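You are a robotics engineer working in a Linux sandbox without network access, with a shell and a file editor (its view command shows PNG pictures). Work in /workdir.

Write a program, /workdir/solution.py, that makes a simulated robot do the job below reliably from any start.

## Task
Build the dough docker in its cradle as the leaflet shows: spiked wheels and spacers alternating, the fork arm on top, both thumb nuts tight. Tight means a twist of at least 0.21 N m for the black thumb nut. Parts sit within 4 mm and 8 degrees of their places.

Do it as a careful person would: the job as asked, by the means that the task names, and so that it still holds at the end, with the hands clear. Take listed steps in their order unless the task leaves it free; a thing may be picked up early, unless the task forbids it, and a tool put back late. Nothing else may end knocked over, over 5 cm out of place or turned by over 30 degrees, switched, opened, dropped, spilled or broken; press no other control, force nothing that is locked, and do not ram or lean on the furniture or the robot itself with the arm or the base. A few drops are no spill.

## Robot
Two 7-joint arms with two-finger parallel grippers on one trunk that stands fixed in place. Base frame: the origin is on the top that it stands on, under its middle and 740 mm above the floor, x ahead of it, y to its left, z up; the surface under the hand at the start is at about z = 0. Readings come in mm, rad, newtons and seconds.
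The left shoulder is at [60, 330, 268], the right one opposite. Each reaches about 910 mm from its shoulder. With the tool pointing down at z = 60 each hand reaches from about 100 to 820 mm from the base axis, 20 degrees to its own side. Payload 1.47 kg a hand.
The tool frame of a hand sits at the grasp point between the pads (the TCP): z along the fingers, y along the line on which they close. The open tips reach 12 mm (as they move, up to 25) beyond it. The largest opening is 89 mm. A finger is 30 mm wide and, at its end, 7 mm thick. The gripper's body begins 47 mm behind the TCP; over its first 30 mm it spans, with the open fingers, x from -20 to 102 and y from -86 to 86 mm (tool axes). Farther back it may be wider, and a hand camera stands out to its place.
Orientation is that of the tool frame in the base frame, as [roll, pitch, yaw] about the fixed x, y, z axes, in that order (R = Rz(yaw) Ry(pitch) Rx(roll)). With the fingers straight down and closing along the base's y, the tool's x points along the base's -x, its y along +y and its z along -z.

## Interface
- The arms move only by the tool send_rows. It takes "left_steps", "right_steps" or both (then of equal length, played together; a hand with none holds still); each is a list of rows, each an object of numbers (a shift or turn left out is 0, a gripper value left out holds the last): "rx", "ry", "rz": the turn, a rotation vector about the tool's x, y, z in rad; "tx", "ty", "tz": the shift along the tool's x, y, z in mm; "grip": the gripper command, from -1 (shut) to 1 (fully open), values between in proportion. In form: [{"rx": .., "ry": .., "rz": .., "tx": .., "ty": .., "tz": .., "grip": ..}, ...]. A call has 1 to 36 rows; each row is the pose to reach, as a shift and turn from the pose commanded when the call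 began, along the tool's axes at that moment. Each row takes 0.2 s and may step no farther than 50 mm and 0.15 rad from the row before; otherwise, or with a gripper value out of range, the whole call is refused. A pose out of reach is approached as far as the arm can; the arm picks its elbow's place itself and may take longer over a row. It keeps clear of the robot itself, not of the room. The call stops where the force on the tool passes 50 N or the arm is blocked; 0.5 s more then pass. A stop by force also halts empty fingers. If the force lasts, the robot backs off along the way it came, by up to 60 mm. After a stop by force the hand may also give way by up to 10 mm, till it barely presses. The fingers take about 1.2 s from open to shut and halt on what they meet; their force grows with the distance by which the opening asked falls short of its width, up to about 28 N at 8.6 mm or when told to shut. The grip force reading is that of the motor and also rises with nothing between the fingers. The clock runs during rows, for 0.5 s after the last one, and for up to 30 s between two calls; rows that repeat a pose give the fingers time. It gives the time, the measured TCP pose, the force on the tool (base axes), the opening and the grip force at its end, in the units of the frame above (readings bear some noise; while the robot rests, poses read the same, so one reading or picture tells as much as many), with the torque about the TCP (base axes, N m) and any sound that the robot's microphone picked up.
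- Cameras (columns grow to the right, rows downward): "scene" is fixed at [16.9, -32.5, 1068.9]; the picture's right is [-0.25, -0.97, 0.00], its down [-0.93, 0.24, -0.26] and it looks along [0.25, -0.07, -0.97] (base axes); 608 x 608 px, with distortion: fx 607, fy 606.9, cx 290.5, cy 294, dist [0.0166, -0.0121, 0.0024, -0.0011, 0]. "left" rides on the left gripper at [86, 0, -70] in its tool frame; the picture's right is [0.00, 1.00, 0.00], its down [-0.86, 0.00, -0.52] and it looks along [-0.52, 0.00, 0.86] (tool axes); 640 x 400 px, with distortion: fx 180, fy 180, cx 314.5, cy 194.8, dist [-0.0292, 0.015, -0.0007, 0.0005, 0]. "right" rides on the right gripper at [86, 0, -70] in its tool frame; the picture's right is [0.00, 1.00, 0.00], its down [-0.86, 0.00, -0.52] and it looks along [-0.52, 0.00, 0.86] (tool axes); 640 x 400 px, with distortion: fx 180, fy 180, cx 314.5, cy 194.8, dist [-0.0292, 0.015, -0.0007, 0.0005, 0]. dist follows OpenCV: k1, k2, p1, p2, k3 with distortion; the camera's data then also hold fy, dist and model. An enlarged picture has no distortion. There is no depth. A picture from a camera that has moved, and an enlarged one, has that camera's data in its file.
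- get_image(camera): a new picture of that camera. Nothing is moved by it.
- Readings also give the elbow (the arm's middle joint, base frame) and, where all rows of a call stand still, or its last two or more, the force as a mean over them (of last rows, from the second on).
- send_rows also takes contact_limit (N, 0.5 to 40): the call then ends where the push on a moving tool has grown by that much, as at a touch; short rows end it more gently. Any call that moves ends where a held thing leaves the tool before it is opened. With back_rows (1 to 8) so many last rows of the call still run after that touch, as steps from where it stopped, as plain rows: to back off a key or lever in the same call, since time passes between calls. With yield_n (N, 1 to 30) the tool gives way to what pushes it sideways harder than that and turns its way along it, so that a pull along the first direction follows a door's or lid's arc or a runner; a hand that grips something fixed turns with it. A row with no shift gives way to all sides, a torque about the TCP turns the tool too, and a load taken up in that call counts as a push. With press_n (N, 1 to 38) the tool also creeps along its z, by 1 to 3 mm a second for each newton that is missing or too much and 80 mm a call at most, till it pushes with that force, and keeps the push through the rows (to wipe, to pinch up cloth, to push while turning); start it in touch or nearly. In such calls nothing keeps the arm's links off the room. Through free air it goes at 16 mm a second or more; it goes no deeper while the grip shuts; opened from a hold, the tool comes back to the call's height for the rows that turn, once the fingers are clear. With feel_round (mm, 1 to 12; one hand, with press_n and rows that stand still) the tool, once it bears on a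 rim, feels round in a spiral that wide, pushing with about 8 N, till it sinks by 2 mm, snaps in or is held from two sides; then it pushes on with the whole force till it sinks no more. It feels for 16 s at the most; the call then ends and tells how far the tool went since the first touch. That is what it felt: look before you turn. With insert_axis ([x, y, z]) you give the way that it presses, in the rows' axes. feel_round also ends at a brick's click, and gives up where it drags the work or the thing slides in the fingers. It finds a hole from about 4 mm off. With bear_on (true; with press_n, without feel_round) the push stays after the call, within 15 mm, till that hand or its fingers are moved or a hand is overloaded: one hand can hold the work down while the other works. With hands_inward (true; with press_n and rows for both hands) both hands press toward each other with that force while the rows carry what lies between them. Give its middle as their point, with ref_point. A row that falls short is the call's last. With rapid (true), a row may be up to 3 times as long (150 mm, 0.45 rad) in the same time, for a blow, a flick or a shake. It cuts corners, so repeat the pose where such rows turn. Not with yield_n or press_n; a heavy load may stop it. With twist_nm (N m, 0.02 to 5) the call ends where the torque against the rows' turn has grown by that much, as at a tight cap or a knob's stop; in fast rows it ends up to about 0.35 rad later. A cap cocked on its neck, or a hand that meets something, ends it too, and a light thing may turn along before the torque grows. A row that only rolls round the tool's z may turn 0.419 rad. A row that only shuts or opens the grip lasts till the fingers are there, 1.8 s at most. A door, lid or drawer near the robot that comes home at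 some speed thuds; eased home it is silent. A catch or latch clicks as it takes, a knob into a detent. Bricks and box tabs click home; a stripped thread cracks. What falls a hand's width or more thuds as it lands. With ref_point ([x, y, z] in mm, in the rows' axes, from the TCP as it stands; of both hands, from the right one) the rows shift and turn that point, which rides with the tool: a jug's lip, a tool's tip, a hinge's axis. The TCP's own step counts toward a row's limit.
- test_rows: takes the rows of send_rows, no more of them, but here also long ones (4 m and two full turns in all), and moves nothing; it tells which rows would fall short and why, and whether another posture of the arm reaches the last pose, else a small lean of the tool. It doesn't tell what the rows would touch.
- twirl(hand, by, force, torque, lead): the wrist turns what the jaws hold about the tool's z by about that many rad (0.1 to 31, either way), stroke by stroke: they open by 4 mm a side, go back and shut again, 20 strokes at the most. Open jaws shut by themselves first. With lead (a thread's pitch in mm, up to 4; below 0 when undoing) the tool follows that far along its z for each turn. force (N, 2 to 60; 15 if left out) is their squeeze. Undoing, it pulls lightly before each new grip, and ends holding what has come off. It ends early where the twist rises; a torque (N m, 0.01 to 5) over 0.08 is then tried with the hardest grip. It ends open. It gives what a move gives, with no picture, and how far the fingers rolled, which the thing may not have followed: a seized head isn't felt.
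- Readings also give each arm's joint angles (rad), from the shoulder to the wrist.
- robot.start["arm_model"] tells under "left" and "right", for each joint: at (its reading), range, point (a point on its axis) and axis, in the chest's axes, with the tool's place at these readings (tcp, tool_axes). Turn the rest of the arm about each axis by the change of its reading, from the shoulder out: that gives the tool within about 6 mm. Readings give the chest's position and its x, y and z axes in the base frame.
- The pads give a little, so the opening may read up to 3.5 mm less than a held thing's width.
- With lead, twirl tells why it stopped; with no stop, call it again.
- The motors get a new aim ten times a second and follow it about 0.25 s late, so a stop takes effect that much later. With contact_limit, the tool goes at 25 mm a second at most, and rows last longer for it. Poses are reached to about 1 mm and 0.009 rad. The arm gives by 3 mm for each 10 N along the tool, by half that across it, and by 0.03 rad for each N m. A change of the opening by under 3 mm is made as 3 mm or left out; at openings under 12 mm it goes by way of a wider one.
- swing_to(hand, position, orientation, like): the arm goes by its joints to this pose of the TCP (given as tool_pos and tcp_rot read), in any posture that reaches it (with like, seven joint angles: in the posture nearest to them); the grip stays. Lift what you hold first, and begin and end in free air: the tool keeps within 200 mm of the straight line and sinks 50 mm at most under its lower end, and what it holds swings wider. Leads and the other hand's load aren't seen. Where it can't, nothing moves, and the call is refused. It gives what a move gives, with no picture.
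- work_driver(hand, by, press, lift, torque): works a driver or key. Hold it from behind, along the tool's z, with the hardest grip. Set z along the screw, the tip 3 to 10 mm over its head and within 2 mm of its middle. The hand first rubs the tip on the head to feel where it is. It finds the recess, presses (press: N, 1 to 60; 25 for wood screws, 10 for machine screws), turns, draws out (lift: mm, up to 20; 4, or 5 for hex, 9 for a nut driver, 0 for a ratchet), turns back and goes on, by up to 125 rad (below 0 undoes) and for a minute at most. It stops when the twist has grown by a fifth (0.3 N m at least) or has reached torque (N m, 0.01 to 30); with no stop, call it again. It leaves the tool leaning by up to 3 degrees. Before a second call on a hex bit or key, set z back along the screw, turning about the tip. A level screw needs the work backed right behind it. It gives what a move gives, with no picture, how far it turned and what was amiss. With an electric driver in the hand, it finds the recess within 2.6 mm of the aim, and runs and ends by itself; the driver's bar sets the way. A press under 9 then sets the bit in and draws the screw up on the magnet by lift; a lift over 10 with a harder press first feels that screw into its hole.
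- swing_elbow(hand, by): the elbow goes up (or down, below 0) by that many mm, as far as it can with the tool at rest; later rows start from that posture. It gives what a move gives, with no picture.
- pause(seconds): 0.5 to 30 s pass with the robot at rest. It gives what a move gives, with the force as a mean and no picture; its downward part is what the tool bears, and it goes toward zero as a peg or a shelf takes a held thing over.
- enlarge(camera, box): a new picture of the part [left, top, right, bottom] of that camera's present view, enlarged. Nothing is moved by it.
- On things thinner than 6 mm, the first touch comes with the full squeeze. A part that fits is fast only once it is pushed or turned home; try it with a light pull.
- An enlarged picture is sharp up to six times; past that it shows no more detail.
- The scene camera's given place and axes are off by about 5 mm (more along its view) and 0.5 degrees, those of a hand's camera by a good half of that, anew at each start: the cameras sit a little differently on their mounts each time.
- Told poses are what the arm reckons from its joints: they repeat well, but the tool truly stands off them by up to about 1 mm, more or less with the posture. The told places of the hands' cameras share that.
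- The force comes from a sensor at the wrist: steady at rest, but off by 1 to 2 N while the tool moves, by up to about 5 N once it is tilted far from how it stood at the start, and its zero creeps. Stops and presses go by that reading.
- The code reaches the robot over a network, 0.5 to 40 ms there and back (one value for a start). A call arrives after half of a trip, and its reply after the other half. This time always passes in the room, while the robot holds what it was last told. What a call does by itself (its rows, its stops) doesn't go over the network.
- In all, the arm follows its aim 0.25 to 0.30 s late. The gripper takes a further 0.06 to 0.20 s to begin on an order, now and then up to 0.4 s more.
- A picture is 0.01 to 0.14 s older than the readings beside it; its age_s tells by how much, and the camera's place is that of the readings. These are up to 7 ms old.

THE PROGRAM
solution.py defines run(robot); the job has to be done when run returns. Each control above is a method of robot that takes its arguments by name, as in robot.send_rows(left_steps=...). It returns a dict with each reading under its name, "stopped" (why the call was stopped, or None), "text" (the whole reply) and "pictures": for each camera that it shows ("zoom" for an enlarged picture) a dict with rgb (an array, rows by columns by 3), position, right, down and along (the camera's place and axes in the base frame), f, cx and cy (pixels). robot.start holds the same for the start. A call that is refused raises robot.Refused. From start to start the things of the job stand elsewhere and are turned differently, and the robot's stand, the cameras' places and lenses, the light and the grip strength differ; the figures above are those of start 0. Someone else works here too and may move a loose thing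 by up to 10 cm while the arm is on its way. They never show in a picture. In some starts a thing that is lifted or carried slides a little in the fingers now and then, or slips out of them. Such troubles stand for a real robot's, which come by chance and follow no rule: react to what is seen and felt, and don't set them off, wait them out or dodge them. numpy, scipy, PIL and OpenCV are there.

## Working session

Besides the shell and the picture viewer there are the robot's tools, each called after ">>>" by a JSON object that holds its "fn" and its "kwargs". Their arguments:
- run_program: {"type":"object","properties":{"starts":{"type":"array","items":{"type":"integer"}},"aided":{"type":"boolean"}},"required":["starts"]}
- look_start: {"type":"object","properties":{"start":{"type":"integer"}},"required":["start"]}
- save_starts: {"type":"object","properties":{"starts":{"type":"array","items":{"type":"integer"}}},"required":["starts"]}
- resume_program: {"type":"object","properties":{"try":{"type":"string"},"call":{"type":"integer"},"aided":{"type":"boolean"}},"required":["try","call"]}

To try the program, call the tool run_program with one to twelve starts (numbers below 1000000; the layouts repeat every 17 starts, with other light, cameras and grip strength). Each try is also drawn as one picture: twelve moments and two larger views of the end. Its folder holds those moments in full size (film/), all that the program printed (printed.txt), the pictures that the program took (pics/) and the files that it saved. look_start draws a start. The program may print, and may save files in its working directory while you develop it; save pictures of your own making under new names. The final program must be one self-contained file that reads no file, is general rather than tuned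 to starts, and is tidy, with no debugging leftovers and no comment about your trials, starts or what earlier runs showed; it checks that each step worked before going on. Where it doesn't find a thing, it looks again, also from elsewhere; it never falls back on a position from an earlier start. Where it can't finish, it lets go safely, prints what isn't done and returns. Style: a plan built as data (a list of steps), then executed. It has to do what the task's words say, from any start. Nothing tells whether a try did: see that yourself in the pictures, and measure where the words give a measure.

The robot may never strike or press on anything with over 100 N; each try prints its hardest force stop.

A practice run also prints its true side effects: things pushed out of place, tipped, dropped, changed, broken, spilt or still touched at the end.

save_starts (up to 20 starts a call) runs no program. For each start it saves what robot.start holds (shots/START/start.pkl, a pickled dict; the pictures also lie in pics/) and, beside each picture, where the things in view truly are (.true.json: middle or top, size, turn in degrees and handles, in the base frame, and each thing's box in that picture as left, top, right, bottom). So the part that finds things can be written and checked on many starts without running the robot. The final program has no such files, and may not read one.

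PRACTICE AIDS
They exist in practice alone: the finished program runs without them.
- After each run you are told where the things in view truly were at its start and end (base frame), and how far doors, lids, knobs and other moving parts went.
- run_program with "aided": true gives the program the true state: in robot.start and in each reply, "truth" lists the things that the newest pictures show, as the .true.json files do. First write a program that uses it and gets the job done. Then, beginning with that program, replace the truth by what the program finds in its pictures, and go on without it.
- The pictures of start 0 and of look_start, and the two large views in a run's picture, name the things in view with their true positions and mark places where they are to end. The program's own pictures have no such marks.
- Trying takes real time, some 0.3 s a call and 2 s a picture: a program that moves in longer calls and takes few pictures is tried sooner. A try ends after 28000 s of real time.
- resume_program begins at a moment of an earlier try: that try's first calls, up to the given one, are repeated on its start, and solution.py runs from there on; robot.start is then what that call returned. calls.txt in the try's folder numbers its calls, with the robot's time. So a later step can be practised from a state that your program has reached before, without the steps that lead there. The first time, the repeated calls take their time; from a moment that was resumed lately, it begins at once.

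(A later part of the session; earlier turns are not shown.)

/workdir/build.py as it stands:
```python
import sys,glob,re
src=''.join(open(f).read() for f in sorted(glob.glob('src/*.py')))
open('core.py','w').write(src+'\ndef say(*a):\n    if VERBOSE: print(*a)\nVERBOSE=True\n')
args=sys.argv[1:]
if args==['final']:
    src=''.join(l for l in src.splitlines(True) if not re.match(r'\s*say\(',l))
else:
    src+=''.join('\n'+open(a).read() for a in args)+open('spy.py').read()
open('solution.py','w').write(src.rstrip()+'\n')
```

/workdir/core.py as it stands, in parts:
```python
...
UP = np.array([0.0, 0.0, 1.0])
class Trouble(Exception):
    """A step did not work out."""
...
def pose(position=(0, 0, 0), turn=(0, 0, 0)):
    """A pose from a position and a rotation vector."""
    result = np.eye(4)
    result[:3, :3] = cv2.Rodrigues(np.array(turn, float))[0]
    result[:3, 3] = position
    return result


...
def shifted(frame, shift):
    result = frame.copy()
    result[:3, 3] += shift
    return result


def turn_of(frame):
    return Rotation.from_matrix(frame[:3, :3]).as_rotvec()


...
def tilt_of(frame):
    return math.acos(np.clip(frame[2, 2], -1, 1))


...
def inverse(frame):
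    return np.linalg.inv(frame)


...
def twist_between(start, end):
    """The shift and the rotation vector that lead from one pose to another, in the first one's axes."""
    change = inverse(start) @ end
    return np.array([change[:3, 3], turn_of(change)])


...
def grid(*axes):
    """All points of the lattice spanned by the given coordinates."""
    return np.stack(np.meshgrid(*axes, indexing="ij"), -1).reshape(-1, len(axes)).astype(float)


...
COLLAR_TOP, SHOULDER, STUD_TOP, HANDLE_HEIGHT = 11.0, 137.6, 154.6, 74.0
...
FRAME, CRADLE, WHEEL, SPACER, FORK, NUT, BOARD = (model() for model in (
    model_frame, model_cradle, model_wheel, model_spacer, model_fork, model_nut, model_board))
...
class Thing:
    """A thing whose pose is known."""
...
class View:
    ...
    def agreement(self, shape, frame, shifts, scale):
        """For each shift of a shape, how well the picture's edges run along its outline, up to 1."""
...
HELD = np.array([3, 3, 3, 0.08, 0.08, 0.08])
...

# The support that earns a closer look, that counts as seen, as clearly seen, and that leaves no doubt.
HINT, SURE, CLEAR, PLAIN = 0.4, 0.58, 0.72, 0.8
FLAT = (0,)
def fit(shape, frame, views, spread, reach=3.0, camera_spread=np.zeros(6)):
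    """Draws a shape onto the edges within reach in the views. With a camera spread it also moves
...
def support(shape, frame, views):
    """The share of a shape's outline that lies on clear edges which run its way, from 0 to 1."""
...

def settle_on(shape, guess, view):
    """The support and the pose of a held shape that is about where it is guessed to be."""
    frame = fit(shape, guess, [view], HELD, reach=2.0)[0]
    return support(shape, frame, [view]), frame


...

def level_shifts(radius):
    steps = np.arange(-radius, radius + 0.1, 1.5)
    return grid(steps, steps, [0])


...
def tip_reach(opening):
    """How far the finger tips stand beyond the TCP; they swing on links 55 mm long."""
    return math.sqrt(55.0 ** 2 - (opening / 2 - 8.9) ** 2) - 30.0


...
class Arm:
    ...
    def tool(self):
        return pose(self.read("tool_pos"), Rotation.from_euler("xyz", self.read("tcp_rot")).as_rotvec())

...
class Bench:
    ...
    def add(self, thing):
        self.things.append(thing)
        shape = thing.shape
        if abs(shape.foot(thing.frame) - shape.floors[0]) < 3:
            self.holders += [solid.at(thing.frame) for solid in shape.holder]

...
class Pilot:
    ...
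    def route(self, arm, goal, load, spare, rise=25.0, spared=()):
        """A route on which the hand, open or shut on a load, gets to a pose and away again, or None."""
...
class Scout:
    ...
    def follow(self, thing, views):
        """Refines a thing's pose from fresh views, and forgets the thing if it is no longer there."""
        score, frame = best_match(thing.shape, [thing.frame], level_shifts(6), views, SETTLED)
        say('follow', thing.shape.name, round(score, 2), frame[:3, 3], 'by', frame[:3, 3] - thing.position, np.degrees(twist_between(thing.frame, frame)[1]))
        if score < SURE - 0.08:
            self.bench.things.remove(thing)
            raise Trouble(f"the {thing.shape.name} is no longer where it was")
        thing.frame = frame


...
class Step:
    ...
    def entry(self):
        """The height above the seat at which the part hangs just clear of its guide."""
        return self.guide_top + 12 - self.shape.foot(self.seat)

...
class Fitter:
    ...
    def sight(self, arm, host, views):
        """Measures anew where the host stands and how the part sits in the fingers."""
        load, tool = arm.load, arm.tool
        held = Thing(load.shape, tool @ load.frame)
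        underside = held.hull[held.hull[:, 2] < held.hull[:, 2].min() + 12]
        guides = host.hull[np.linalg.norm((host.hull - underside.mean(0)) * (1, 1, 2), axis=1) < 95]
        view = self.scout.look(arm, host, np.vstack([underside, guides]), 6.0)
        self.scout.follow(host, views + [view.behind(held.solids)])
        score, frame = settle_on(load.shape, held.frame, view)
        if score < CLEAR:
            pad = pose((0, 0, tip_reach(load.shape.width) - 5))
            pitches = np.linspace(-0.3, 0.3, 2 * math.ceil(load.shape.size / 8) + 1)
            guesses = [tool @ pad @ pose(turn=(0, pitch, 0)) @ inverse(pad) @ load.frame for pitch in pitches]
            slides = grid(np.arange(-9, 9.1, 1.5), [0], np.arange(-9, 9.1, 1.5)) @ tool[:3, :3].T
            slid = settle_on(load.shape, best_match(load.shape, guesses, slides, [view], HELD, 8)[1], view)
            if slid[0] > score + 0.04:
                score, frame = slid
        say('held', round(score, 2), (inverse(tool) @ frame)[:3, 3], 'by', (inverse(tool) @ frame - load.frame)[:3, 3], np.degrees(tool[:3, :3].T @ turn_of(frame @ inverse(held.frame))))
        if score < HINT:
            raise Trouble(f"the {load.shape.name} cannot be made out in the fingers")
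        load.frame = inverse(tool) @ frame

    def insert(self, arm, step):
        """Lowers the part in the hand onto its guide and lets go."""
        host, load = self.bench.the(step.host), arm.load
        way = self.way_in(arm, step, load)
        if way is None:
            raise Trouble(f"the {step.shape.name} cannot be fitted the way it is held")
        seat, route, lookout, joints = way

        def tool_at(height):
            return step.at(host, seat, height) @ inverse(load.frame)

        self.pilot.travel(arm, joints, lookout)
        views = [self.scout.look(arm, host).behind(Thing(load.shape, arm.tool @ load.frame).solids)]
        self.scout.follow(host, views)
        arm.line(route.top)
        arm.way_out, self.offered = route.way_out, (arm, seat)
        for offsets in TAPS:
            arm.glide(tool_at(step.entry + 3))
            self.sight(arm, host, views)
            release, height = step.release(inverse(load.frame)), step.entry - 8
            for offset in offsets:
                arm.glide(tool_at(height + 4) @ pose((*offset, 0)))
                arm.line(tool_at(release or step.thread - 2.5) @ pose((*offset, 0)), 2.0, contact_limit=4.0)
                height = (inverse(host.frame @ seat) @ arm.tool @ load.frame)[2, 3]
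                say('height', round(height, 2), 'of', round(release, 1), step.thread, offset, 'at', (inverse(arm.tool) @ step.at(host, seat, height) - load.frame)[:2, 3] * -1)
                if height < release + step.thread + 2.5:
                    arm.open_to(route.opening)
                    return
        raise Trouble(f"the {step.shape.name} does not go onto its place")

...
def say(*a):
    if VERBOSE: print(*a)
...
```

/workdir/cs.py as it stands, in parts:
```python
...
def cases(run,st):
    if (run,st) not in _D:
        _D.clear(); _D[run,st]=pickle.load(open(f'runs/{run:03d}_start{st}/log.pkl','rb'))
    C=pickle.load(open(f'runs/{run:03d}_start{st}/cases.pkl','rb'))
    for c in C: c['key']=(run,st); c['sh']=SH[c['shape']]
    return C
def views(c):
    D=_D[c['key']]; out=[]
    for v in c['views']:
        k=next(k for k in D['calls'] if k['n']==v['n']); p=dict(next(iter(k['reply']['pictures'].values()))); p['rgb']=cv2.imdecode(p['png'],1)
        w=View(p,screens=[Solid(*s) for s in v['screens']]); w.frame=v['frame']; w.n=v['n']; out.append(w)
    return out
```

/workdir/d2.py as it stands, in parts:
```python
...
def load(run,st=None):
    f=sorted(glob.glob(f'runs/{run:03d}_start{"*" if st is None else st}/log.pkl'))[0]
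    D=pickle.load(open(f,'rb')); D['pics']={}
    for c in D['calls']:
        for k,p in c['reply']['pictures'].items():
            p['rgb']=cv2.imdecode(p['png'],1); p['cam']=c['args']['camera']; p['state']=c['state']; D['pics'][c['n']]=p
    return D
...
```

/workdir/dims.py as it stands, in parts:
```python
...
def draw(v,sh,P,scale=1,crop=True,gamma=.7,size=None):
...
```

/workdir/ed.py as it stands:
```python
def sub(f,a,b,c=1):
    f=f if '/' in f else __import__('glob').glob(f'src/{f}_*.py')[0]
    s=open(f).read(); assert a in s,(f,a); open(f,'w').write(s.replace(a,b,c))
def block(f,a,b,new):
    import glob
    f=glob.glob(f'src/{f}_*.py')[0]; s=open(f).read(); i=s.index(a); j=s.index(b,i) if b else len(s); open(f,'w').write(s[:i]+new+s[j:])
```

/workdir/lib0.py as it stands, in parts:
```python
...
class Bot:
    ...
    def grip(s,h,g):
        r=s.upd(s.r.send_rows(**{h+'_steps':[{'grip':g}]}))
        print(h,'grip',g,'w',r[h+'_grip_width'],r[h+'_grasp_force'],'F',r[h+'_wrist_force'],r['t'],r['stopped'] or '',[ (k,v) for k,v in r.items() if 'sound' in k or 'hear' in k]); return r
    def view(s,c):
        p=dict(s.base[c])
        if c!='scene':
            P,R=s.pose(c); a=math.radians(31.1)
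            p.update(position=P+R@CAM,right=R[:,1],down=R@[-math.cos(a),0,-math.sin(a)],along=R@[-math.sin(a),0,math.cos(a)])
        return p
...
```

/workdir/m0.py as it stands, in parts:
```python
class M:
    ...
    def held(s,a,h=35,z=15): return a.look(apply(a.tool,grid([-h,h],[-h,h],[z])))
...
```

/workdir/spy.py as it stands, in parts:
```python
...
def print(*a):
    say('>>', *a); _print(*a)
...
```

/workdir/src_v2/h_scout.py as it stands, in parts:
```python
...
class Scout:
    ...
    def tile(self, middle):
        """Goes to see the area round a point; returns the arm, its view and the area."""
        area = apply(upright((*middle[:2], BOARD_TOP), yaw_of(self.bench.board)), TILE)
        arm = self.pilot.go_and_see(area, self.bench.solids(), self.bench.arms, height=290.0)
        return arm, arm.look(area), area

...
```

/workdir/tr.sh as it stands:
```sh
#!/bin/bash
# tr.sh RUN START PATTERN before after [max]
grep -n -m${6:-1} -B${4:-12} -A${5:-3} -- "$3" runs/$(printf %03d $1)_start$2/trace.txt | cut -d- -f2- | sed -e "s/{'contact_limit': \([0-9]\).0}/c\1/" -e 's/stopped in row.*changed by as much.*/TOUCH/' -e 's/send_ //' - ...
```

```bash
cd /workdir && python3 build.py && cat cs.py d2.py | head -120 && ls runs | tail -20 && ls runs/026_start45 runs/026_start50 | head -40 && W=200 ./tr.sh 26 45 'held|Trouble|PICK|follow' 0 0 40
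```

```text
from dims import *
SH={s.name:s for s in KINDS}
_D={}
def cases(run,st):
    if (run,st) not in _D:
        _D.clear(); _D[run,st]=pickle.load(open(f'runs/{run:03d}_start{st}/log.pkl','rb'))
    C=pickle.load(open(f'runs/{run:03d}_start{st}/cases.pkl','rb'))
    for c in C: c['key']=(run,st); c['sh']=SH[c['shape']]
    return C
def views(c):
    D=_D[c['key']]; out=[]
    for v in c['views']:
        k=next(k for k in D['calls'] if k['n']==v['n']); p=dict(next(iter(k['reply']['pictures'].values()))); p['rgb']=cv2.imdecode(p['png'],1)
        w=View(p,screens=[Solid(*s) for s in v['screens']]); w.frame=v['frame']; w.n=v['n']; out.append(w)
    return out
import pickle,glob,json,re,math,numpy as np,cv2
from PIL import Image
from dev import tile, truth, start
import core
from core import *
np.set_printoptions(precision=2,suppress=True,linewidth=200)
def load(run,st=None):
    f=sorted(glob.glob(f'runs/{run:03d}_start{"*" if st is None else st}/log.pkl'))[0]
    D=pickle.load(open(f,'rb')); D['pics']={}
    for c in D['calls']:
        for k,p in c['reply']['pictures'].items():
            p['rgb']=cv2.imdecode(p['png'],1); p['cam']=c['args']['camera']; p['state']=c['state']; D['pics'][c['n']]=p
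    return D
def view_old(D,n,mend=np.eye(4)):
    p=D['pics'][n]; c=p['cam']
    if c=='scene': return View(p)
    s=D['start']; T=pose(s[c+'_tool_pos'],Rotation.from_euler('xyz',s[c+'_tcp_rot']).as_rotvec())
    mount=inverse(T)@camera_frame(s['pictures'][c])
    return View(p,mend,camera_frame(p)@inverse(mount),p['state'][c+'_grip_width'])
def ortho(v,c,z,hx,hy,res,yaw=0,grid=None):
    xs=np.arange(-hx,hx,res); ys=np.arange(hy,-hy,-res); U,V=np.meshgrid(xs,ys)
    X=np.stack([c[0]+U*np.cos(yaw)-V*np.sin(yaw),c[1]+U*np.sin(yaw)+V*np.cos(yaw),0*U+z],-1)
    uv=v.project(X).astype(np.float32)
    im=np.clip(cv2.remap(v.rgb,uv[...,0],uv[...,1],cv2.INTER_CUBIC),0,255).astype(np.uint8)
    if grid:
        for g in np.arange(-2000,2000,grid):
            u=int(round((g+hx)/res)); w=int(round((hy-g)/res))
            if 0<=u<im.shape[1]: im[::4,u]=(255,0,0); cv2.putText(im,'%g'%g,(u+2,12),0,.4,(255,255,0))
            if 0<=w<im.shape[0]: im[w,::4]=(255,0,0); cv2.putText(im,'%g'%g,(2,w-2),0,.4,(255,255,0))
    return im
def F(i): return np.array([t for t in truth(i%17) if t['name']=='docker frame'][0]['centre'])
def label(im,s):
    im=np.ascontiguousarray(im); cv2.putText(im,str(s),(4,im.shape[0]-6),0,.5,(0,255,0),1); return im
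022_start17
022_start18
022_start23
022_start24
022_start26
022_start27
022_start29
022_start33
023_start26
024_start26
025_start26
026_start34
026_start35
026_start41
026_start43
026_start44
026_start45
026_start49
026_start50
027_start34
runs/026_start45:
calls.txt
cases.pkl
film
film.png
log.pkl
pics
printed.txt
solution.py
trace.txt

runs/026_start50:
calls.txt
cases.pkl
film
film.png
log.pkl
pics
printed.txt
solution.py
trace.txt
```

```bash
cd /workdir && cat dims.py | head -60; cat replay.py; cat spy.py; cat sheet.py
```

```text
from d2 import *
from scipy.optimize import least_squares
from types import SimpleNamespace as NS
def hand(w):
    t=tip_reach(w); S=[box((-25,25),(-52,52),(-100,-44))]
    for s in (1,-1): S+=[box((-15,15),(s*w/2,s*(w/2+7)),(t-38,t)),box((-10,10),(s*w/2,s*(w/2+13)),(t-45,t-15)),box((-15,15),(s*w/2,s*(w/2+17)),(t-75,t-38)),box((-10,10),(s*w/2,s*(w/2+42)),(t-95,t-50))]
    return S
def V(D,n,mend=np.eye(4)):
    p=D['pics'][n]; c=p['cam']
    if c=='scene': return View(p)
    s=D['start']; T=pose(s[c+'_tool_pos'],Rotation.from_euler('xyz',s[c+'_tcp_rot']).as_rotvec())
    mount=inverse(T)@camera_frame(s['pictures'][c]); tool=camera_frame(p)@inverse(mount)
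    v=View(p,mend,[x.at(tool) for x in hand(p['state'][c+'_grip_width'])]); v.told=camera_frame(p); v.tool=tool; v.n=n
    return v
def bundle(make,dims,free,P,views,mend=np.eye(4),dof=(1,1,1,0,0,1),cal=False,reaches=(4,3,2,1.5,1,.7,.5,.5),jit=.3):
    dims=dict(dims); P=P.copy(); mend=mend.copy(); dof=np.array(dof,float); nv=len(views); J=np.zeros((nv,3))
    for reach in reaches:
        sh=make(NS(**dims)); obs=[]
        for v,j in zip(views,J):
            v.frame=shifted(v.told@mend,j); X,A,seen=v.outline(sh,P); idx=np.flatnonzero(seen)
            if len(idx)==0: obs.append(None); continue
            off,cl=v.edges_near(X[idx],A[idx],reach); Tg=X[idx]+A[idx]*off[:,None]
            obs.append((idx,apply(inverse(v.frame),Tg),A[idx]@v.frame[:3,:3],cl/(0.05+.4*v.grain(X[idx].mean(0)))))
        fr=free if reach<=2 else []
        def un(x):
            d=dict(dims); 
            for k,dx in zip(fr,x[12+3*nv:]): d[k]+=dx
            return d,P@pose(x[:3]*dof[:3],x[3:6]*dof[3:]/100),mend@pose(x[6:9]*cal,x[9:12]*cal/100),x[12:12+3*nv].reshape(-1,3)
        def res(x,split=False):
            d,Q,m,jj=un(x); E=placed(Q,make(NS(**d)).edges); out=[]
            for v,o,j in zip(views,obs,jj):
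                if o is None: continue
                idx,Tg,A,w=o; f=shifted(v.told@m,j); e=E[idx]; ac=unit(np.cross(e[:,3:6],e[:,:3]-f[:3,3])); X=apply(inverse(f),e[:,:3]+ac*e[:,6:])
                r=((X-Tg)*A).sum(1); c=max(reach/4,.15)
                out.append(r if split else np.sign(r)*np.sqrt(np.log1p((r/c)**2))*c*w/3)
            if split: return out
            return np.concatenate(out+[x[:12]*.05,x[12+3*nv:]*.05,jj.ravel()/jit])
        x=np.zeros(12+3*nv+len(fr)); x[12:12+3*nv]=J.ravel()
        x=least_squares(res,x,max_nfev=8).x; R=res(x,True); dims,P,mend,J=un(x)
    for v,j in zip(views,J): v.frame=shifted(v.told@mend,j)
    print('dims',{k:round(float(dims[k]),2) for k in free}); print('pose',P[:3,3],'yaw %.2f tilt %.2f'%(np.degrees(yaw_of(P)),np.degrees(tilt_of(P))),'mend',mend[:3,3],np.degrees(turn_of(mend)),'mad',np.array([np.median(np.abs(r)) for r in R]),'jit',np.abs(J).max(0))
    return dims,P,mend
def draw(v,sh,P,scale=1,crop=True,gamma=.7,size=None):
    X,A,seen=v.outline(sh,P); uv=v.project(X[seen]); im=(255*(v.rgb/255.)**gamma).astype(np.uint8); o=np.zeros(2)
    if crop and len(uv):
        lo=np.maximum(uv.min(0)-20,0).astype(int); hi=(uv.max(0)+20).astype(int); im=im[lo[1]:hi[1],lo[0]:hi[0]]; o=lo
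    if size: scale=min(size[0]/im.shape[1],size[1]/im.shape[0])
    im=cv2.resize(im,None,fx=scale,fy=scale,interpolation=cv2.INTER_CUBIC)
    for p in (uv-o+.5)*scale-.5: cv2.circle(im,tuple((p*16).astype(int).tolist()),18,(255,0,0),-1,cv2.LINE_AA,4)
    return label(im,getattr(v,'n',''))
import sys,pickle,re,cv2,numpy as np,types
run,st=int(sys.argv[1]),int(sys.argv[2]); d=f'runs/{run:03d}_start{st}'
D=pickle.load(open(d+'/log.pkl','rb'))
src=open(d+'/solution.py').read().split('# ======== development recorder')[0]
M=types.ModuleType('old'); sys.modules['old']=M; M.say=lambda *a:None; M.print=lambda *a:None
exec(compile(src,'old','exec'),M.__dict__)
class Done(BaseException): pass
class Rob:
    class Refused(Exception): pass
    start=D['start']; i=0
    def __getattr__(s,name):
        def call(**kw):
            if s.i>=len(D['calls']): raise Done
            c=D['calls'][s.i]
            if c['call']!=name or (name=='swing_to' and np.abs(np.subtract(kw['position'],c['args']['position'])).max()>.5):
                if name=='swing_to': raise s.Refused('no way')
                print('diverged',c['n'],c['call'],name); raise Done
            s.i+=1; r=dict(c['reply']); r['pictures']={k:dict(p,rgb=cv2.imdecode(p['png'],1),n=c['n']) for k,p in r['pictures'].items()}
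            return r
        return call
rob=Rob(); cases=[]
vi=M.View.__init__
def init(s,p,*a,**k): vi(s,p,*a,**k); s.n=p.get('n')
M.View.__init__=init
V=lambda v:dict(n=v.n,frame=v.frame.copy(),screens=[(s.frame,s.half,s.round) for s in v.screens])
ctx={}
bm=M.best_match
def best_match(shape,guesses,shifts,views,spread,tries=4):
    guesses=list(guesses); r=bm(shape,guesses,shifts,views,spread,tries)
    f=sys._getframe(1); who=f.f_code.co_name; up=f.f_back.f_code.co_name
    if who=='recognise': who,up=up,who
    if who in('sight','follow','check','examine'):
        L=f.f_locals; ex={}
        if who=='sight': ex=dict(tool=L['tool'],load=L['load'].frame.copy(),host=L['host'].frame.copy())
        if who=='check': ex=dict(seat=L['seat'],host=L['host'].frame.copy(),words=L['step'].words)
        cases.append(dict(who=who,up=up,n=rob.i,shape=shape.name,guess=guesses[len(guesses)//2 if who=='sight' else 0],views=[V(v) for v in views],score=r[0],frame=r[1],**ex))
    return r
M.best_match=best_match
try: M.run(rob)
except Done: pass
pickle.dump(cases,open(d+'/cases.pkl','wb')); print(st,rob.i,len(D['calls']),len(cases))

# ======== development recorder
import pickle as _pickle, time as _time, traceback as _tb, os as _os
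np.set_printoptions(precision=2, suppress=True, linewidth=200)
_LOG = []
_OUT = []
_T = {}
def say(*a):
    _OUT.append(' '.join(str(x) for x in a))
class Spy:
    def __init__(s, robot):
        s._r = robot; s.start = robot.start; s.Refused = robot.Refused; s.n = 0; s.state = dict(robot.start)
        if 'left' not in robot.start['pictures']:
            s.start = dict(robot.start); s.start['pictures'] = {c: robot.get_image(camera=c)['pictures'][c] for c in ('left', 'right', 'scene')}; s.n = 3
    def __getattr__(s, name):
        def call(**kw):
            t0 = _time.time()
            try: r = getattr(s._r, name)(**kw)
            except s.Refused as e:
                say('REFUSED', name, e); raise
            s.n += 1; _T[name] = _T.get(name, 0) + _time.time() - t0
            s.state.update(r)
            rec = {k: v for k, v in r.items() if k != 'pictures'}
            rec['pictures'] = {c: {k: v for k, v in p.items() if k != 'rgb'} for c, p in r.get('pictures', {}).items()}
            for c, p in r.get('pictures', {}).items(): rec['pictures'][c]['png'] = cv2.imencode('.png', p['rgb'])[1]
            _LOG.append(dict(n=s.n, call=name, args=kw, reply=rec, state={k: v for k, v in s.state.items() if k not in ('pictures', 'text', 'truth', 'arm_model')}))
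            h = kw.get('hand') or ('left' if 'left_steps' in kw else 'right')
            if 't' in r:
                opts = {k: v for k, v in kw.items() if not k.endswith('steps') and k not in ('hand', 'like', 'position', 'orientation')}
                extra = [l for l in r['text'].split('\n') if not l.startswith(('t:', 'left_', 'right_', 'chest', 'left joints allow', 'right joints allow'))]
                say('#%d %.0fs %s %s' % (s.n, r['t'], name[:5], h[0]), opts or '', r[h + '_tool_pos'], 'F', r[h + '_wrist_force'], 'M', r[h + '_moment'], 'w', r[h + '_grip_width'], r[h + '_grasp_force'], *extra)
            else: say('#%d %s' % (s.n, name), kw.get('camera', ''), r['text'][:200] if name == 'test_rows' else '')
            return r
        return call
_real_run = run
_print = print
def print(*a):
    say('>>', *a); _print(*a)
def run(robot):
    spy = Spy(robot); t0 = _time.time()
    try: _real_run(spy)
    except Exception:
        say(_tb.format_exc()); _print(_tb.format_exc()[-700:])
    finally:
        say('TIME', round(_time.time() - t0), {k: round(v) for k, v in _T.items()}, 'cpu', round(_time.process_time()), 'MB', __import__('resource').getrusage(0).ru_maxrss // 1000, _time.ctime(t0))
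        start = dict(spy.start)
        _pickle.dump(dict(start=start, calls=_LOG), open('log.pkl', 'wb'))
        open('trace.txt', 'w').write('\n'.join(_OUT) + '\n')
import sys
from d2 import *
run=int(sys.argv[1]); st=int(sys.argv[2]); D=load(run,st)
ns=[int(a) for a in sys.argv[3:]] or sorted(D['pics'])
if len(ns)==2 and ns[1]<0: ns=[n for n in sorted(D['pics']) if ns[0]<=n<=-ns[1]]
cols=4 if len(ns)>6 else (3 if len(ns)>4 else 2); w={4:400,3:500,2:640}[cols]; h=w*5//8
ims=[]
for n in ns[:24]:
    im=D['pics'][n]['rgb']; k=min(w/im.shape[1],h/im.shape[0]); ims.append(label(cv2.resize(im,None,fx=k,fy=k,interpolation=cv2.INTER_AREA),n))
tile(ims,'v/a.png',cols)
```

```bash
cd /workdir && grep -nE 'held|Trouble|PICK|follow|LAY|>>' runs/026_start45/trace.txt | cut -c1-200 | head -30; cat > t20.py <<'E'
from cs import *
C=cases(26,45)
S=[c for c in C if c['who']=='sight']
print([(c['n'],round(c['score'],2),[v['n'] for v in c['views']]) for c in S])
c=S[0]; v=views(c)[0]
import time
sh=c['sh']; tool=c['tool']; load=c['load']
ims=[draw(v,sh,tool@load,size=(800,600))]
best=[]
t0=time.time()
pad=pose((0,0,tip_reach(sh.width)-5))
for roll in np.linspace(-.3,.3,13):
  for pitch in np.linspace(-.3,.3,25):
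    g=tool@pad@pose(turn=(0,pitch,0))@inverse(pad)@load@pose((0,0,HANDLE_HEIGHT),(roll,0,0))@pose((0,0,-HANDLE_HEIGHT))
    slides=grid(np.arange(-9,9.1,1.5),[0],np.arange(-9,9.1,1.5))@tool[:3,:3].T
    s=v.agreement(sh,g,slides,1.0); best.append((s.max(),roll,pitch,slides[s.argmax()],shifted(g,slides[s.argmax()])))
best.sort(key=lambda e:-e[0]); print(time.time()-t0)
for b in best[:8]:
    f=fit(sh,b[4],[v],HELD)[0]; s,f=settle_on(sh,f,v); print(np.round(b[:3],2),b[3],round(s,2),twist_between(tool@load,f).ravel())
    if len(ims)<2: ims.append(draw(v,sh,f,size=(800,600)))
tile(ims,'v/a.png',2)
E
OMP_NUM_THREADS=1 python3 t20.py
```

```text
150:PICK right frame [ 419.19 -365.08   18.  ] heading -90 tilt 33 [-36.05   0.    81.44] 27.0
155:follow frame 0.76 [ 419.6  -364.93   17.98] by [ 0.41  0.15 -0.02] [ 0.08  0.02 -0.03]
158:follow frame 0.75 [ 419.61 -364.63   18.  ] by [0.01 0.3  0.02] [-0.02  0.11  0.01]
166:follow cradle 0.93 [295.73 -90.68  23.04] by [0.18 0.01 0.04] [-0.18  0.    0.12]
170:follow cradle 0.8 [295.65 -90.56  23.04] by [-0.08  0.12 -0.  ] [-0.   -0.11  0.01]
171:held 0.38 [-59.72   1.05  71.16] by [-23.58   1.38  -9.99] [  1.21 -17.39  -0.88]
172:>> Trouble with the frame in the cradle: the frame cannot be made out in the fingers.
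177:follow cradle 0.93 [295.68 -90.98  23.09] by [ 0.03 -0.42  0.04] [ 0.06  0.15 -0.03]
181:follow cradle 0.74 [295.72 -90.24  23.12] by [0.04 0.73 0.03] [ 0.23 -0.3  -0.1 ]
182:held 0.4 [-36.87  -1.5   66.73] by [ -0.73  -1.17 -14.42] [-0.67 -5.78  0.68]
183:>> Trouble with the frame in the cradle: the frame cannot be made out in the fingers.
188:follow cradle 0.93 [295.85 -90.42  23.18] by [ 0.13 -0.18  0.06] [-0.21  0.09  0.19]
192:follow cradle 0.78 [295.79 -90.27  22.98] by [-0.05  0.15 -0.2 ] [-0.03 -0.09 -0.07]
193:held 0.36 [-37.28  -0.39  73.05] by [-1.14 -0.06 -8.1 ] [-0.05 -6.04  0.22]
194:>> Trouble with the frame in the cradle: the frame cannot be made out in the fingers.
199:follow cradle 0.95 [296.   -90.96  23.04] by [ 0.21 -0.69  0.07] [0.06 0.23 0.03]
203:follow cradle 0.76 [295.97 -90.41  23.07] by [-0.03  0.55  0.02] [ 0.14 -0.14 -0.1 ]
204:held 0.4 [-36.45  -0.63  66.73] by [ -0.31  -0.3  -14.42] [-0.72 -5.7   0.37]
205:>> Trouble with the frame in the cradle: the frame cannot be made out in the fingers.
210:follow cradle 0.94 [295.7  -91.01  23.1 ] by [-0.27 -0.6   0.03] [-0.21  0.13  0.16]
214:follow cradle 0.75 [295.72 -90.24  23.15] by [0.02 0.77 0.05] [ 0.08 -0.23 -0.19]
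215:held 0.4 [-36.56  -0.73  66.34] by [ -0.42  -0.4  -14.81] [-0.45 -5.79  0.14]
217:>> Trouble with the frame in the cradle: the right hand met something on its way.
222:follow cradle 0.61 [295.76 -90.91  23.18] by [ 0.04 -0.67  0.03] [0.03 0.36 0.13]
226:follow cradle 0.61 [295.64 -90.14  23.12] by [-0.12  0.78 -0.06] [ 0.05 -0.32 -0.28]
227:held 0.33 [-36.86   0.25  63.67] by [-0.3   0.99 -2.68] [-0.09 -0.85 -0.38]
228:>> Trouble with the frame in the cradle: the frame cannot be made out in the fingers.
233:follow cradle 0.64 [296.13 -90.9   23.13] by [ 0.48 -0.76  0.01] [-0.07  0.28  0.3 ]
237:follow cradle 0.63 [295.89 -90.31  23.01] by [-0.24  0.59 -0.12] [-0.02 -0.24 -0.22]
238:held 0.33 [-36.91  -0.45  64.17] by [-0.35  0.28 -2.17] [-0.01 -0.63 -0.19]
[(137, 0.36, [137]), (144, 0.38, [144]), (151, 0.37, [151]), (158, 0.4, [158]), (165, 0.42, [165]), (173, 0.34, [173]), (180, 0.36, [180]), (187, 0.35, [187]), (194, 0.35, [194]), (201, 0.39, [201]), (209, 0.43, [209])]
2.691776752471924
[ 0.39 -0.05 -0.03] [4.92 0.74 2.12] 0.6 [ 7.52 -4.25  3.8  -0.06 -0.03 -0.01]
[ 0.39 -0.1  -0.08] [ 4.53  0.68 -1.22] 0.87 [ 8.65 -4.79 -5.37 -0.07 -0.05  0.  ]
[ 0.38 -0.05 -0.08] [ 2.09  0.31 -4.98] 0.55 [ 8.39 -5.12 -6.53 -0.06 -0.08 -0.01]
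[ 0.37 -0.05 -0.22] [11.51  1.74  1.33] 0.37 [25.35 -3.9   2.74 -0.06 -0.19  0.01]
[ 0.37 -0.05 -0.05] [ 4.96  0.74 -3.29] 0.87 [ 8.65 -4.79 -5.42 -0.07 -0.05  0.  ]
[ 0.37 -0.05  0.02] [ 1.7   0.25 -8.31] 0.41 [-0.16 -5.12 -6.07 -0.06  0.03 -0.01]
[ 0.36 -0.05 -0.1 ] [ 0.85  0.12 -4.15] 0.47 [ 8.57 -4.96 -4.64 -0.06 -0.1  -0.01]
[ 0.35 -0.1  -0.12] [8.22 1.24 1.72] 0.61 [16.19 -6.8  -3.11 -0.08 -0.11 -0.01]
```

View /workdir/v/a.png

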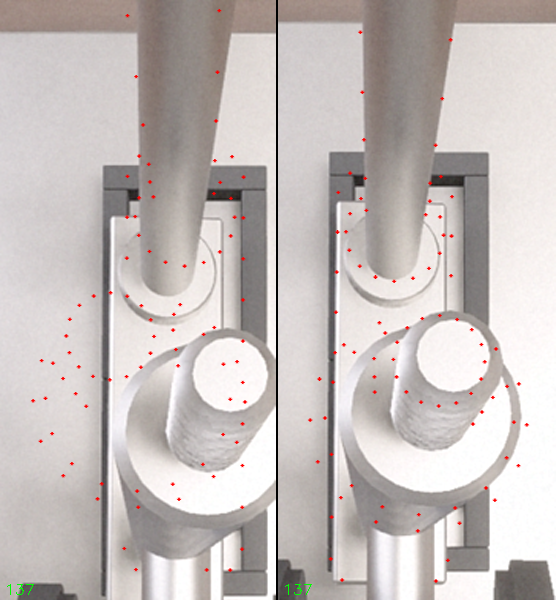

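```bash
cd /workdir && grep -hE '^>> Trouble' runs/0{19,20,21,22,23,26}_*/trace.txt | sed 's/[0-9]\+/N/g' | sort | uniq -c | sort -rn | head -30; grep -E 'slipped' runs/0{19,20,21,22,23,26}_*/trace.txt | cut -c1-160 | head; echo; for f in runs/0{22,26}_*/trace.txt; do echo $f $(grep -E '^held' $f | python3 -c "
import sys,re
out=[]
for l in sys.stdin:
    m=re.findall(r'\[([^\]]*)\]',l); by=[float(x) for x in m[1].split()]; r=[float(x) for x in m[2].split()]
    if max(map(abs,by))>2.5 or abs(r[1])>4: out.append((l.split()[1],by,r))
print(out[:4])"); done
```

```text
     19 >> Trouble with the spacer N on the axle: neither hand can get hold of the spacer.
     16 >> Trouble with the thumb nut tight on the post: the right arm refused: it found no way there; nothing moved.
     10 >> Trouble with the spacer N on the axle: the right hand fell short of its aim.
      9 >> Trouble with the thumb nut tight on the axle: the frame is not to be seen.
      8 >> Trouble with the frame in the cradle: the frame cannot be made out in the fingers.
      4 >> Trouble with the spacer N on the axle: the spacer is not on its seat.
      4 >> Trouble with the spacer N on the axle: the right arm refused: it found no way there; nothing moved.
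      4 >> Trouble with the spacer N on the axle: the fingers shut to N mm, which is not the spacer.
      3 >> Trouble with the spacer N on the axle: the spacer is no longer where it was.
      3 >> Trouble with the frame in the cradle: the right hand met something on its way.
      2 >> Trouble with the thumb nut tight on the post: the thumb nut is no longer where it was.
      2 >> Trouble with the thumb nut tight on the axle: the right hand fell short of its aim.
      2 >> Trouble with the spacer N on the axle: the spacer does not go onto its place.
      1 >> Trouble with the thumb nut tight on the post: the thumb nut slipped out of the fingers.
      1 >> Trouble with the thumb nut tight on the axle: the right hand met something on its way down.
      1 >> Trouble with the thumb nut tight on the axle: the nut turns without getting tight.
      1 >> Trouble with the thumb nut tight on the axle: the frame is no longer where it was.
      1 >> Trouble with the spacer N on the axle: the right hand met something on its way.
      1 >> Trouble with the frame in the cradle: the right hand fell short of its aim.
      1 >> Trouble in withdrawing: the right hand met something on its way down.
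      1 >> Trouble in withdrawing: the right hand fell short of its aim.
      1 >> Trouble in withdrawing: the right arm refused: it found no way there; nothing moved.
      1 >> Trouble in withdrawing: the right arm has no clear way there.
runs/022_start23/trace.txt:>> Trouble with the thumb nut tight on the post: the thumb nut slipped out of the fingers.

runs/022_start17/trace.txt [('0.79', [2.99, 0.03, 1.69], [-0.03, 2.56, -0.04]), ('0.67', [-4.26, -0.38, 7.71], [-0.58, 11.3, 0.07]), ('0.65', [-3.4, -0.19, 4.31], [0.47, 0.92, -0.24]), ('0.68', [2.5, 0.18, -3.33], [-1.43, -1.74, 0.24])]
runs/022_start18/trace.txt [('0.8', [-4.65, 1.77, -0.0], [-1.08, -1.86, -0.5])]
runs/022_start23/trace.txt []
runs/022_start24/trace.txt []
runs/022_start26/trace.txt []
runs/022_start27/trace.txt []
runs/022_start29/trace.txt [('0.79', [-2.94, 1.11, 1.61], [-0.3, -0.83, 0.01]), ('0.79', [-2.53, 0.51, 1.78], [-0.07, -0.96, 0.3]), ('0.77', [-2.71, 1.26, 1.77], [-0.55, -0.87, 0.16])]
runs/022_start33/trace.txt []
runs/026_start34/trace.txt []
runs/026_start35/trace.txt []
runs/026_start41/trace.txt [('0.73', [2.48, 0.12, -2.36], [-1.71, 4.52, 0.0]), ('0.86', [-2.62, 0.85, 2.42], [1.67, -2.88, -0.58])]
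runs/026_start43/trace.txt []
runs/026_start44/trace.txt []
runs/026_start45/trace.txt [('0.38', [-23.58, 1.38, -9.99], [1.21, -17.39, -0.88]), ('0.4', [-0.73, -1.17, -14.42], [-0.67, -5.78, 0.68]), ('0.36', [-1.14, -0.06, -8.1], [-0.05, -6.04, 0.22]), ('0.4', [-0.31, -0.3, -14.42], [-0.72, -5.7, 0.37])]
runs/026_start49/trace.txt [('0.79', [0.39, 0.45, -2.65], [-4.74, -0.03, 0.11]), ('0.8', [0.59, 0.71, -3.0], [3.75, -0.13, 0.08]), ('0.79', [0.28, 0.27, -3.19], [-0.14, -0.43, 0.01]), ('0.8', [0.67, 0.53, -2.93], [4.95, -0.17, 0.2])]
runs/026_start50/trace.txt []
```

```bash
cd /workdir && cp -r src src_v5 && grep -hE '^held' runs/0{19,20,21,22,26}_*/trace.txt | awk '{print $2}' | sort -n | uniq -c | head -30 | tr '\n' ';'; python3 - <<'E'
from ed import *
block('e','def settle_on','def level_shifts','''def likeliest(shape, guesses, shifts, views, count):
    """Tries each guessed pose at each shift, and returns the poses that agree best with the views."""
    ranked = []
    for guess in guesses:
        scores = sum(view.agreement(shape, guess, shifts, 1.0) for view in views)
        ranked.append((scores.max(), shifted(guess, shifts[scores.argmax()])))
    return [guess for _, guess in sorted(ranked, key=lambda entry: -entry[0])[:count]]


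def best_fit(shape, guesses, views, spread, reach=3.0):
    """Fits a shape from each of the guessed poses; returns the best support with its pose."""
    fitted = [fit(shape, guess, views, spread, reach)[0] for guess in guesses]
    return max(((support(shape, frame, views), frame) for frame in fitted), key=lambda entry: entry[0])


def best_match(shape, guesses, shifts, views, spread, tries=4):
    return best_fit(shape, likeliest(shape, guesses, shifts, views, tries), views, spread)


def find_in_fingers(load, tool, pads, view):
    """The support and the pose of a held part. It may have slid on the pads, swung about them or rolled between them."""
    shape = load.shape
    best = best_fit(shape, [tool @ load.frame], [view], HELD, 2.0)
    if best[0] > CLEAR:
        return best
    swings, rolls = math.ceil(shape.size / 8), int(shape.size // 35)
    guesses = [tool @ turned_about(pads, (0, swing, 0)) @ load.frame @ turned_about(shape.grip[:3, 3], (roll, 0, 0))
               for swing in np.linspace(-0.3, 0.3, 2 * swings + 1) for roll in np.arange(-rolls, rolls + 1) * 0.04]
    slides = grid(np.arange(-12, 12.1, 1.5), [0], np.arange(-9, 9.1, 1.5)) @ tool[:3, :3].T
    rough = [fit(shape, guess, [view], HELD)[0] for guess in likeliest(shape, guesses, slides, [view], 8 + 4 * rolls)]
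    slid = best_fit(shape, rough, [view], HELD, 2.0)
    return slid if slid[0] > best[0] + 0.04 else best


''')
sub('a','''def turn_of(frame):''','''def turned_about(point, turn):
    return pose(point, turn) @ pose(-np.asarray(point, float))


def turn_of(frame):''')
block('i','        score, frame = settle_on(load.shape, held.frame, view)','        say(\'held\'','''        score, frame = find_in_fingers(load, tool, (tip_reach(load.width) - 5) * UP, view)
''')
sub('i','''        if score < HINT:
            raise Trouble(f"the {load.shape.name} cannot''','''        if score < FAIR:
            raise Trouble(f"the {load.shape.name} cannot''')
sub('e','''# The support that earns a closer look, that counts as seen, as clearly seen, and that leaves no doubt.
HINT, SURE, CLEAR, PLAIN = 0.4, 0.58, 0.72, 0.8''','''# The support that earns a closer look, that confirms a known thing, that counts as seen, as clearly seen,
# and that leaves no doubt.
HINT, FAIR, SURE, CLEAR, PLAIN = 0.4, 0.5, 0.58, 0.72, 0.8''')
sub('h','if score < SURE - 0.08:','if score < FAIR:')
sub('i','''        arm.way_out, self.offered = route.way_out, (arm, seat)
''','''        arm.way_out, self.offered = route.way_out, (arm, seat)
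        if step.shape is FRAME:     # a small slip moves its foot a long way
            self.sight(arm, host, views)
''')
E
python3 build.py; cat > t20.py <<'E'
from cs import *
import time
for run,st in ((26,45),(22,17),(22,29),(22,18)):
  try: C=cases(run,st)
  except Exception as e: print(run,st,e); continue
  for c in [c for c in C if c['who']=='sight'][:8]:
    v=views(c)[0]; t0=time.time()
    s,f=find_in_fingers(Thing(c['sh'],c['load']),c['tool'],(tip_reach(c['sh'].width)-5)*UP,v)
    print(st,c['n'],c['shape'],round(c['score'],2),round(s,2),twist_between(c['tool']@c['load'],f).ravel(),(inverse(c['tool'])@f)[:3,3],round(time.time()-t0,1))
E
OMP_NUM_THREADS=1 python3 t20.py
```

```text
      3 0.33;      1 0.35;      1 0.36;      1 0.38;      4 0.4;      1 0.44;      1 0.6;      3 0.65;      1 0.67;      3 0.68;      4 0.69;      2 0.7;      8 0.71;      2 0.72;      5 0.73;      9 0.74;      8 0.75;      9 0.76;     16 0.77;     12 0.78;     25 0.79;     19 0.8;     15 0.81;      6 0.82;     11 0.83;     11 0.84;      5 0.85;      7 0.86;      9 0.87;     10 0.88;45 137 frame 0.36 0.87 [ 8.65 -4.84 -5.44 -0.07 -0.05 -0.  ] [-46.34  -5.2   80.92] 5.3
45 144 frame 0.38 0.87 [ 9.   -4.4  -5.61 -0.07 -0.05  0.  ] [-46.73  -4.77  80.88] 4.2
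45 151 frame 0.37 0.87 [ 8.78 -4.29 -5.75 -0.07 -0.05  0.  ] [-46.62  -4.65  81.11] 4.0
45 158 frame 0.4 0.87 [ 8.94 -4.33 -5.53 -0.07 -0.06 -0.  ] [-46.64  -4.69  80.84] 5.9
45 165 frame 0.42 0.87 [ 8.99 -4.36 -5.46 -0.07 -0.06  0.  ] [-46.64  -4.72  80.75] 4.5
45 173 frame 0.34 0.78 [  0.63  -6.13 -16.    -0.09   0.03  -0.01] [-47.13  -6.83  78.39] 3.8
45 180 frame 0.36 0.83 [ -1.32  -6.91 -16.77  -0.09   0.05  -0.01] [-46.11  -7.58  80.22] 4.2
45 187 frame 0.35 0.73 [  1.13  -6.67 -14.99  -0.09   0.03  -0.01] [-46.88  -7.37  77.3 ] 4.3
17 133 frame 0.83 0.83 [ 1.39 -0.53 -0.71 -0.   -0.01 -0.  ] [-38.3   -0.64  81.17] 0.1
17 143 frame 0.79 0.79 [-3.42 -0.16  0.31 -0.    0.04 -0.  ] [-35.45  -0.79  83.18] 4.4
17 164 spiked wheel 0.71 0.71 [-0.24 -0.53 -0.56 -0.   -0.01  0.  ] [-0.54 -0.07 17.75] 0.5
17 185 spacer 0.67 0.84 [ 0.    0.51 -0.55 -0.01  0.   -0.  ] [-0.23 -0.44 22.84] 0.1
17 195 spacer 0.65 0.66 [-0.26  0.18  0.1  -0.01  0.01 -0.  ] [-4.68 -0.45 29.95] 0.3
17 207 spacer 0.68 0.7 [ 3.04 -1.13  2.84 -0.04  0.06  0.  ] [-5.21 -0.24 30.84] 0.3
17 247 spacer 0.84 0.85 [-0.81  0.09 -0.45 -0.    0.   -0.  ] [-0.99 -0.03 22.92] 0.1
17 274 spiked wheel 0.72 0.71 [-0.13 -0.04  0.01 -0.   -0.01  0.  ] [ 0.01 -0.18 16.99] 0.5
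29 176 frame 0.71 0.77 [-1.42 -0.34 -0.73 -0.01  0.02  0.  ] [-14.56  -0.14  89.58] 4.4
29 197 spiked wheel 0.78 0.77 [ 0.48 -1.08  0.23  0.   -0.   -0.  ] [-0.61  1.04 16.54] 0.1
29 218 spacer 0.92 0.91 [-1.25 -0.75 -0.38 -0.    0.01  0.  ] [-1.26  0.65 22.08] 0.1
29 239 spiked wheel 0.79 0.78 [ 0.81 -0.45 -0.24 -0.   -0.    0.  ] [-0.42  0.65 17.2 ] 0.1
29 260 spacer 0.89 0.89 [-1.69  0.17 -1.11  0.01  0.01 -0.  ] [-2.01  0.67 22.98] 0.1
29 281 spiked wheel 0.79 0.77 [ 0.27 -1.2   0.54  0.   -0.   -0.  ] [-0.37  0.66 16.45] 0.1
29 308 spacer 0.9 0.89 [-1.64 -0.88 -0.77 -0.    0.01 -0.  ] [-1.28  0.86 22.6 ] 0.1
29 329 spiked wheel 0.79 0.77 [-0.01 -1.28 -0.17 -0.01 -0.01 -0.  ] [-1.41  0.85 16.88] 0.1
18 141 frame 0.8 0.8 [ 3.92  2.35 -2.46  0.02 -0.03  0.  ] [-41.06   2.38  81.81] 3.9
18 164 spiked wheel 0.8 0.79 [ 0.3   1.23  1.61  0.01  0.01 -0.  ] [ 1.55 -0.58 15.24] 0.1
18 185 spacer 0.87 0.87 [ 0.9   0.43  0.93  0.    0.01 -0.  ] [ 0.78 -0.62 21.14] 0.1
18 206 spiked wheel 0.79 0.77 [ 0.86  1.18  0.32  0.    0.   -0.  ] [ 1.38 -0.61 16.98] 0.1
18 227 spacer 0.86 0.86 [0.85 0.11 0.3  0.   0.   0.  ] [ 0.72 -0.53 21.58] 0.1
18 248 spiked wheel 0.8 0.79 [ 1.33  1.59  1.19  0.   -0.   -0.  ] [ 1.87 -0.5  15.18] 0.1
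18 269 spacer 0.88 0.87 [0.67 0.07 0.76 0.01 0.   0.  ] [ 0.26 -0.64 20.99] 0.1
18 297 spacer 0.88 0.88 [ 0.63  0.12  0.26  0.   -0.   -0.  ] [ 0.27 -0.62 21.57] 0.1
```

```bash
cd /workdir && ls runs/*/cases.pkl; cat > t21.py <<'E'
from cs import *
import time
ims=[]
for run,st in ((26,50),(22,33),(22,18),(22,24),(26,45)):
  try: C=cases(run,st)
  except Exception as e: print(run,st,e); continue
  S=[c for c in C if c['who']=='examine' and c['shape']=='thumb nut']
  seen=set()
  for c in S:
    key=tuple(v['n'] for v in c['views'])
    if key in seen or len(seen)>=3: continue
    seen.add(key)
    best=max([k for k in S if tuple(v['n'] for v in k['views'])==key],key=lambda k:k['score'])
    print(run,st,key,round(best['score'],2),best['frame'][:3,3],round(np.degrees(tilt_of(best['frame']))))
    for v in views(c): ims.append(draw(v,NUT,best['frame'],size=(260,260),gamma=1))
tile(ims,'v/a.png',6)
E
OMP_NUM_THREADS=1 python3 t21.py
```

```text
runs/022_start17/cases.pkl
runs/022_start18/cases.pkl
runs/022_start23/cases.pkl
runs/022_start24/cases.pkl
runs/022_start26/cases.pkl
runs/022_start27/cases.pkl
runs/022_start29/cases.pkl
runs/022_start33/cases.pkl
runs/026_start45/cases.pkl
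runs/026_start50/cases.pkl
26 50 (108, 110) 0.8 [ 158.   -118.13    5.25] 0
26 50 (112, 115) 0.78 [204.88 -11.36  23.07] 2
26 50 (541, 543) 0.55 [ 505.61 -545.78   22.59] 87
22 33 (108, 110) 0.83 [ 157.94 -116.63    7.79] 178
22 33 (112, 114) 0.79 [204.55 -10.38  22.17] 3
22 18 (114, 116) 0.68 [226.32  84.99  22.99] 1
22 18 (118, 120) 0.55 [ 325.12 -374.97   17.96] 173
22 18 (123, 126) 0.68 [184.83 217.78  16.76] 55
22 24 (108, 110) 0.81 [261.81 146.01  21.71] 1
22 24 (113, 115) 0.82 [185.01 178.61  12.53] 35
22 24 (542, 544) 0.8 [256.16 128.31  22.02] 3
26 45 (115, 117) 0.82 [205.67 246.45  22.26] 1
26 45 (119, 121) 0.78 [133.67  94.12  11.62] 34
```

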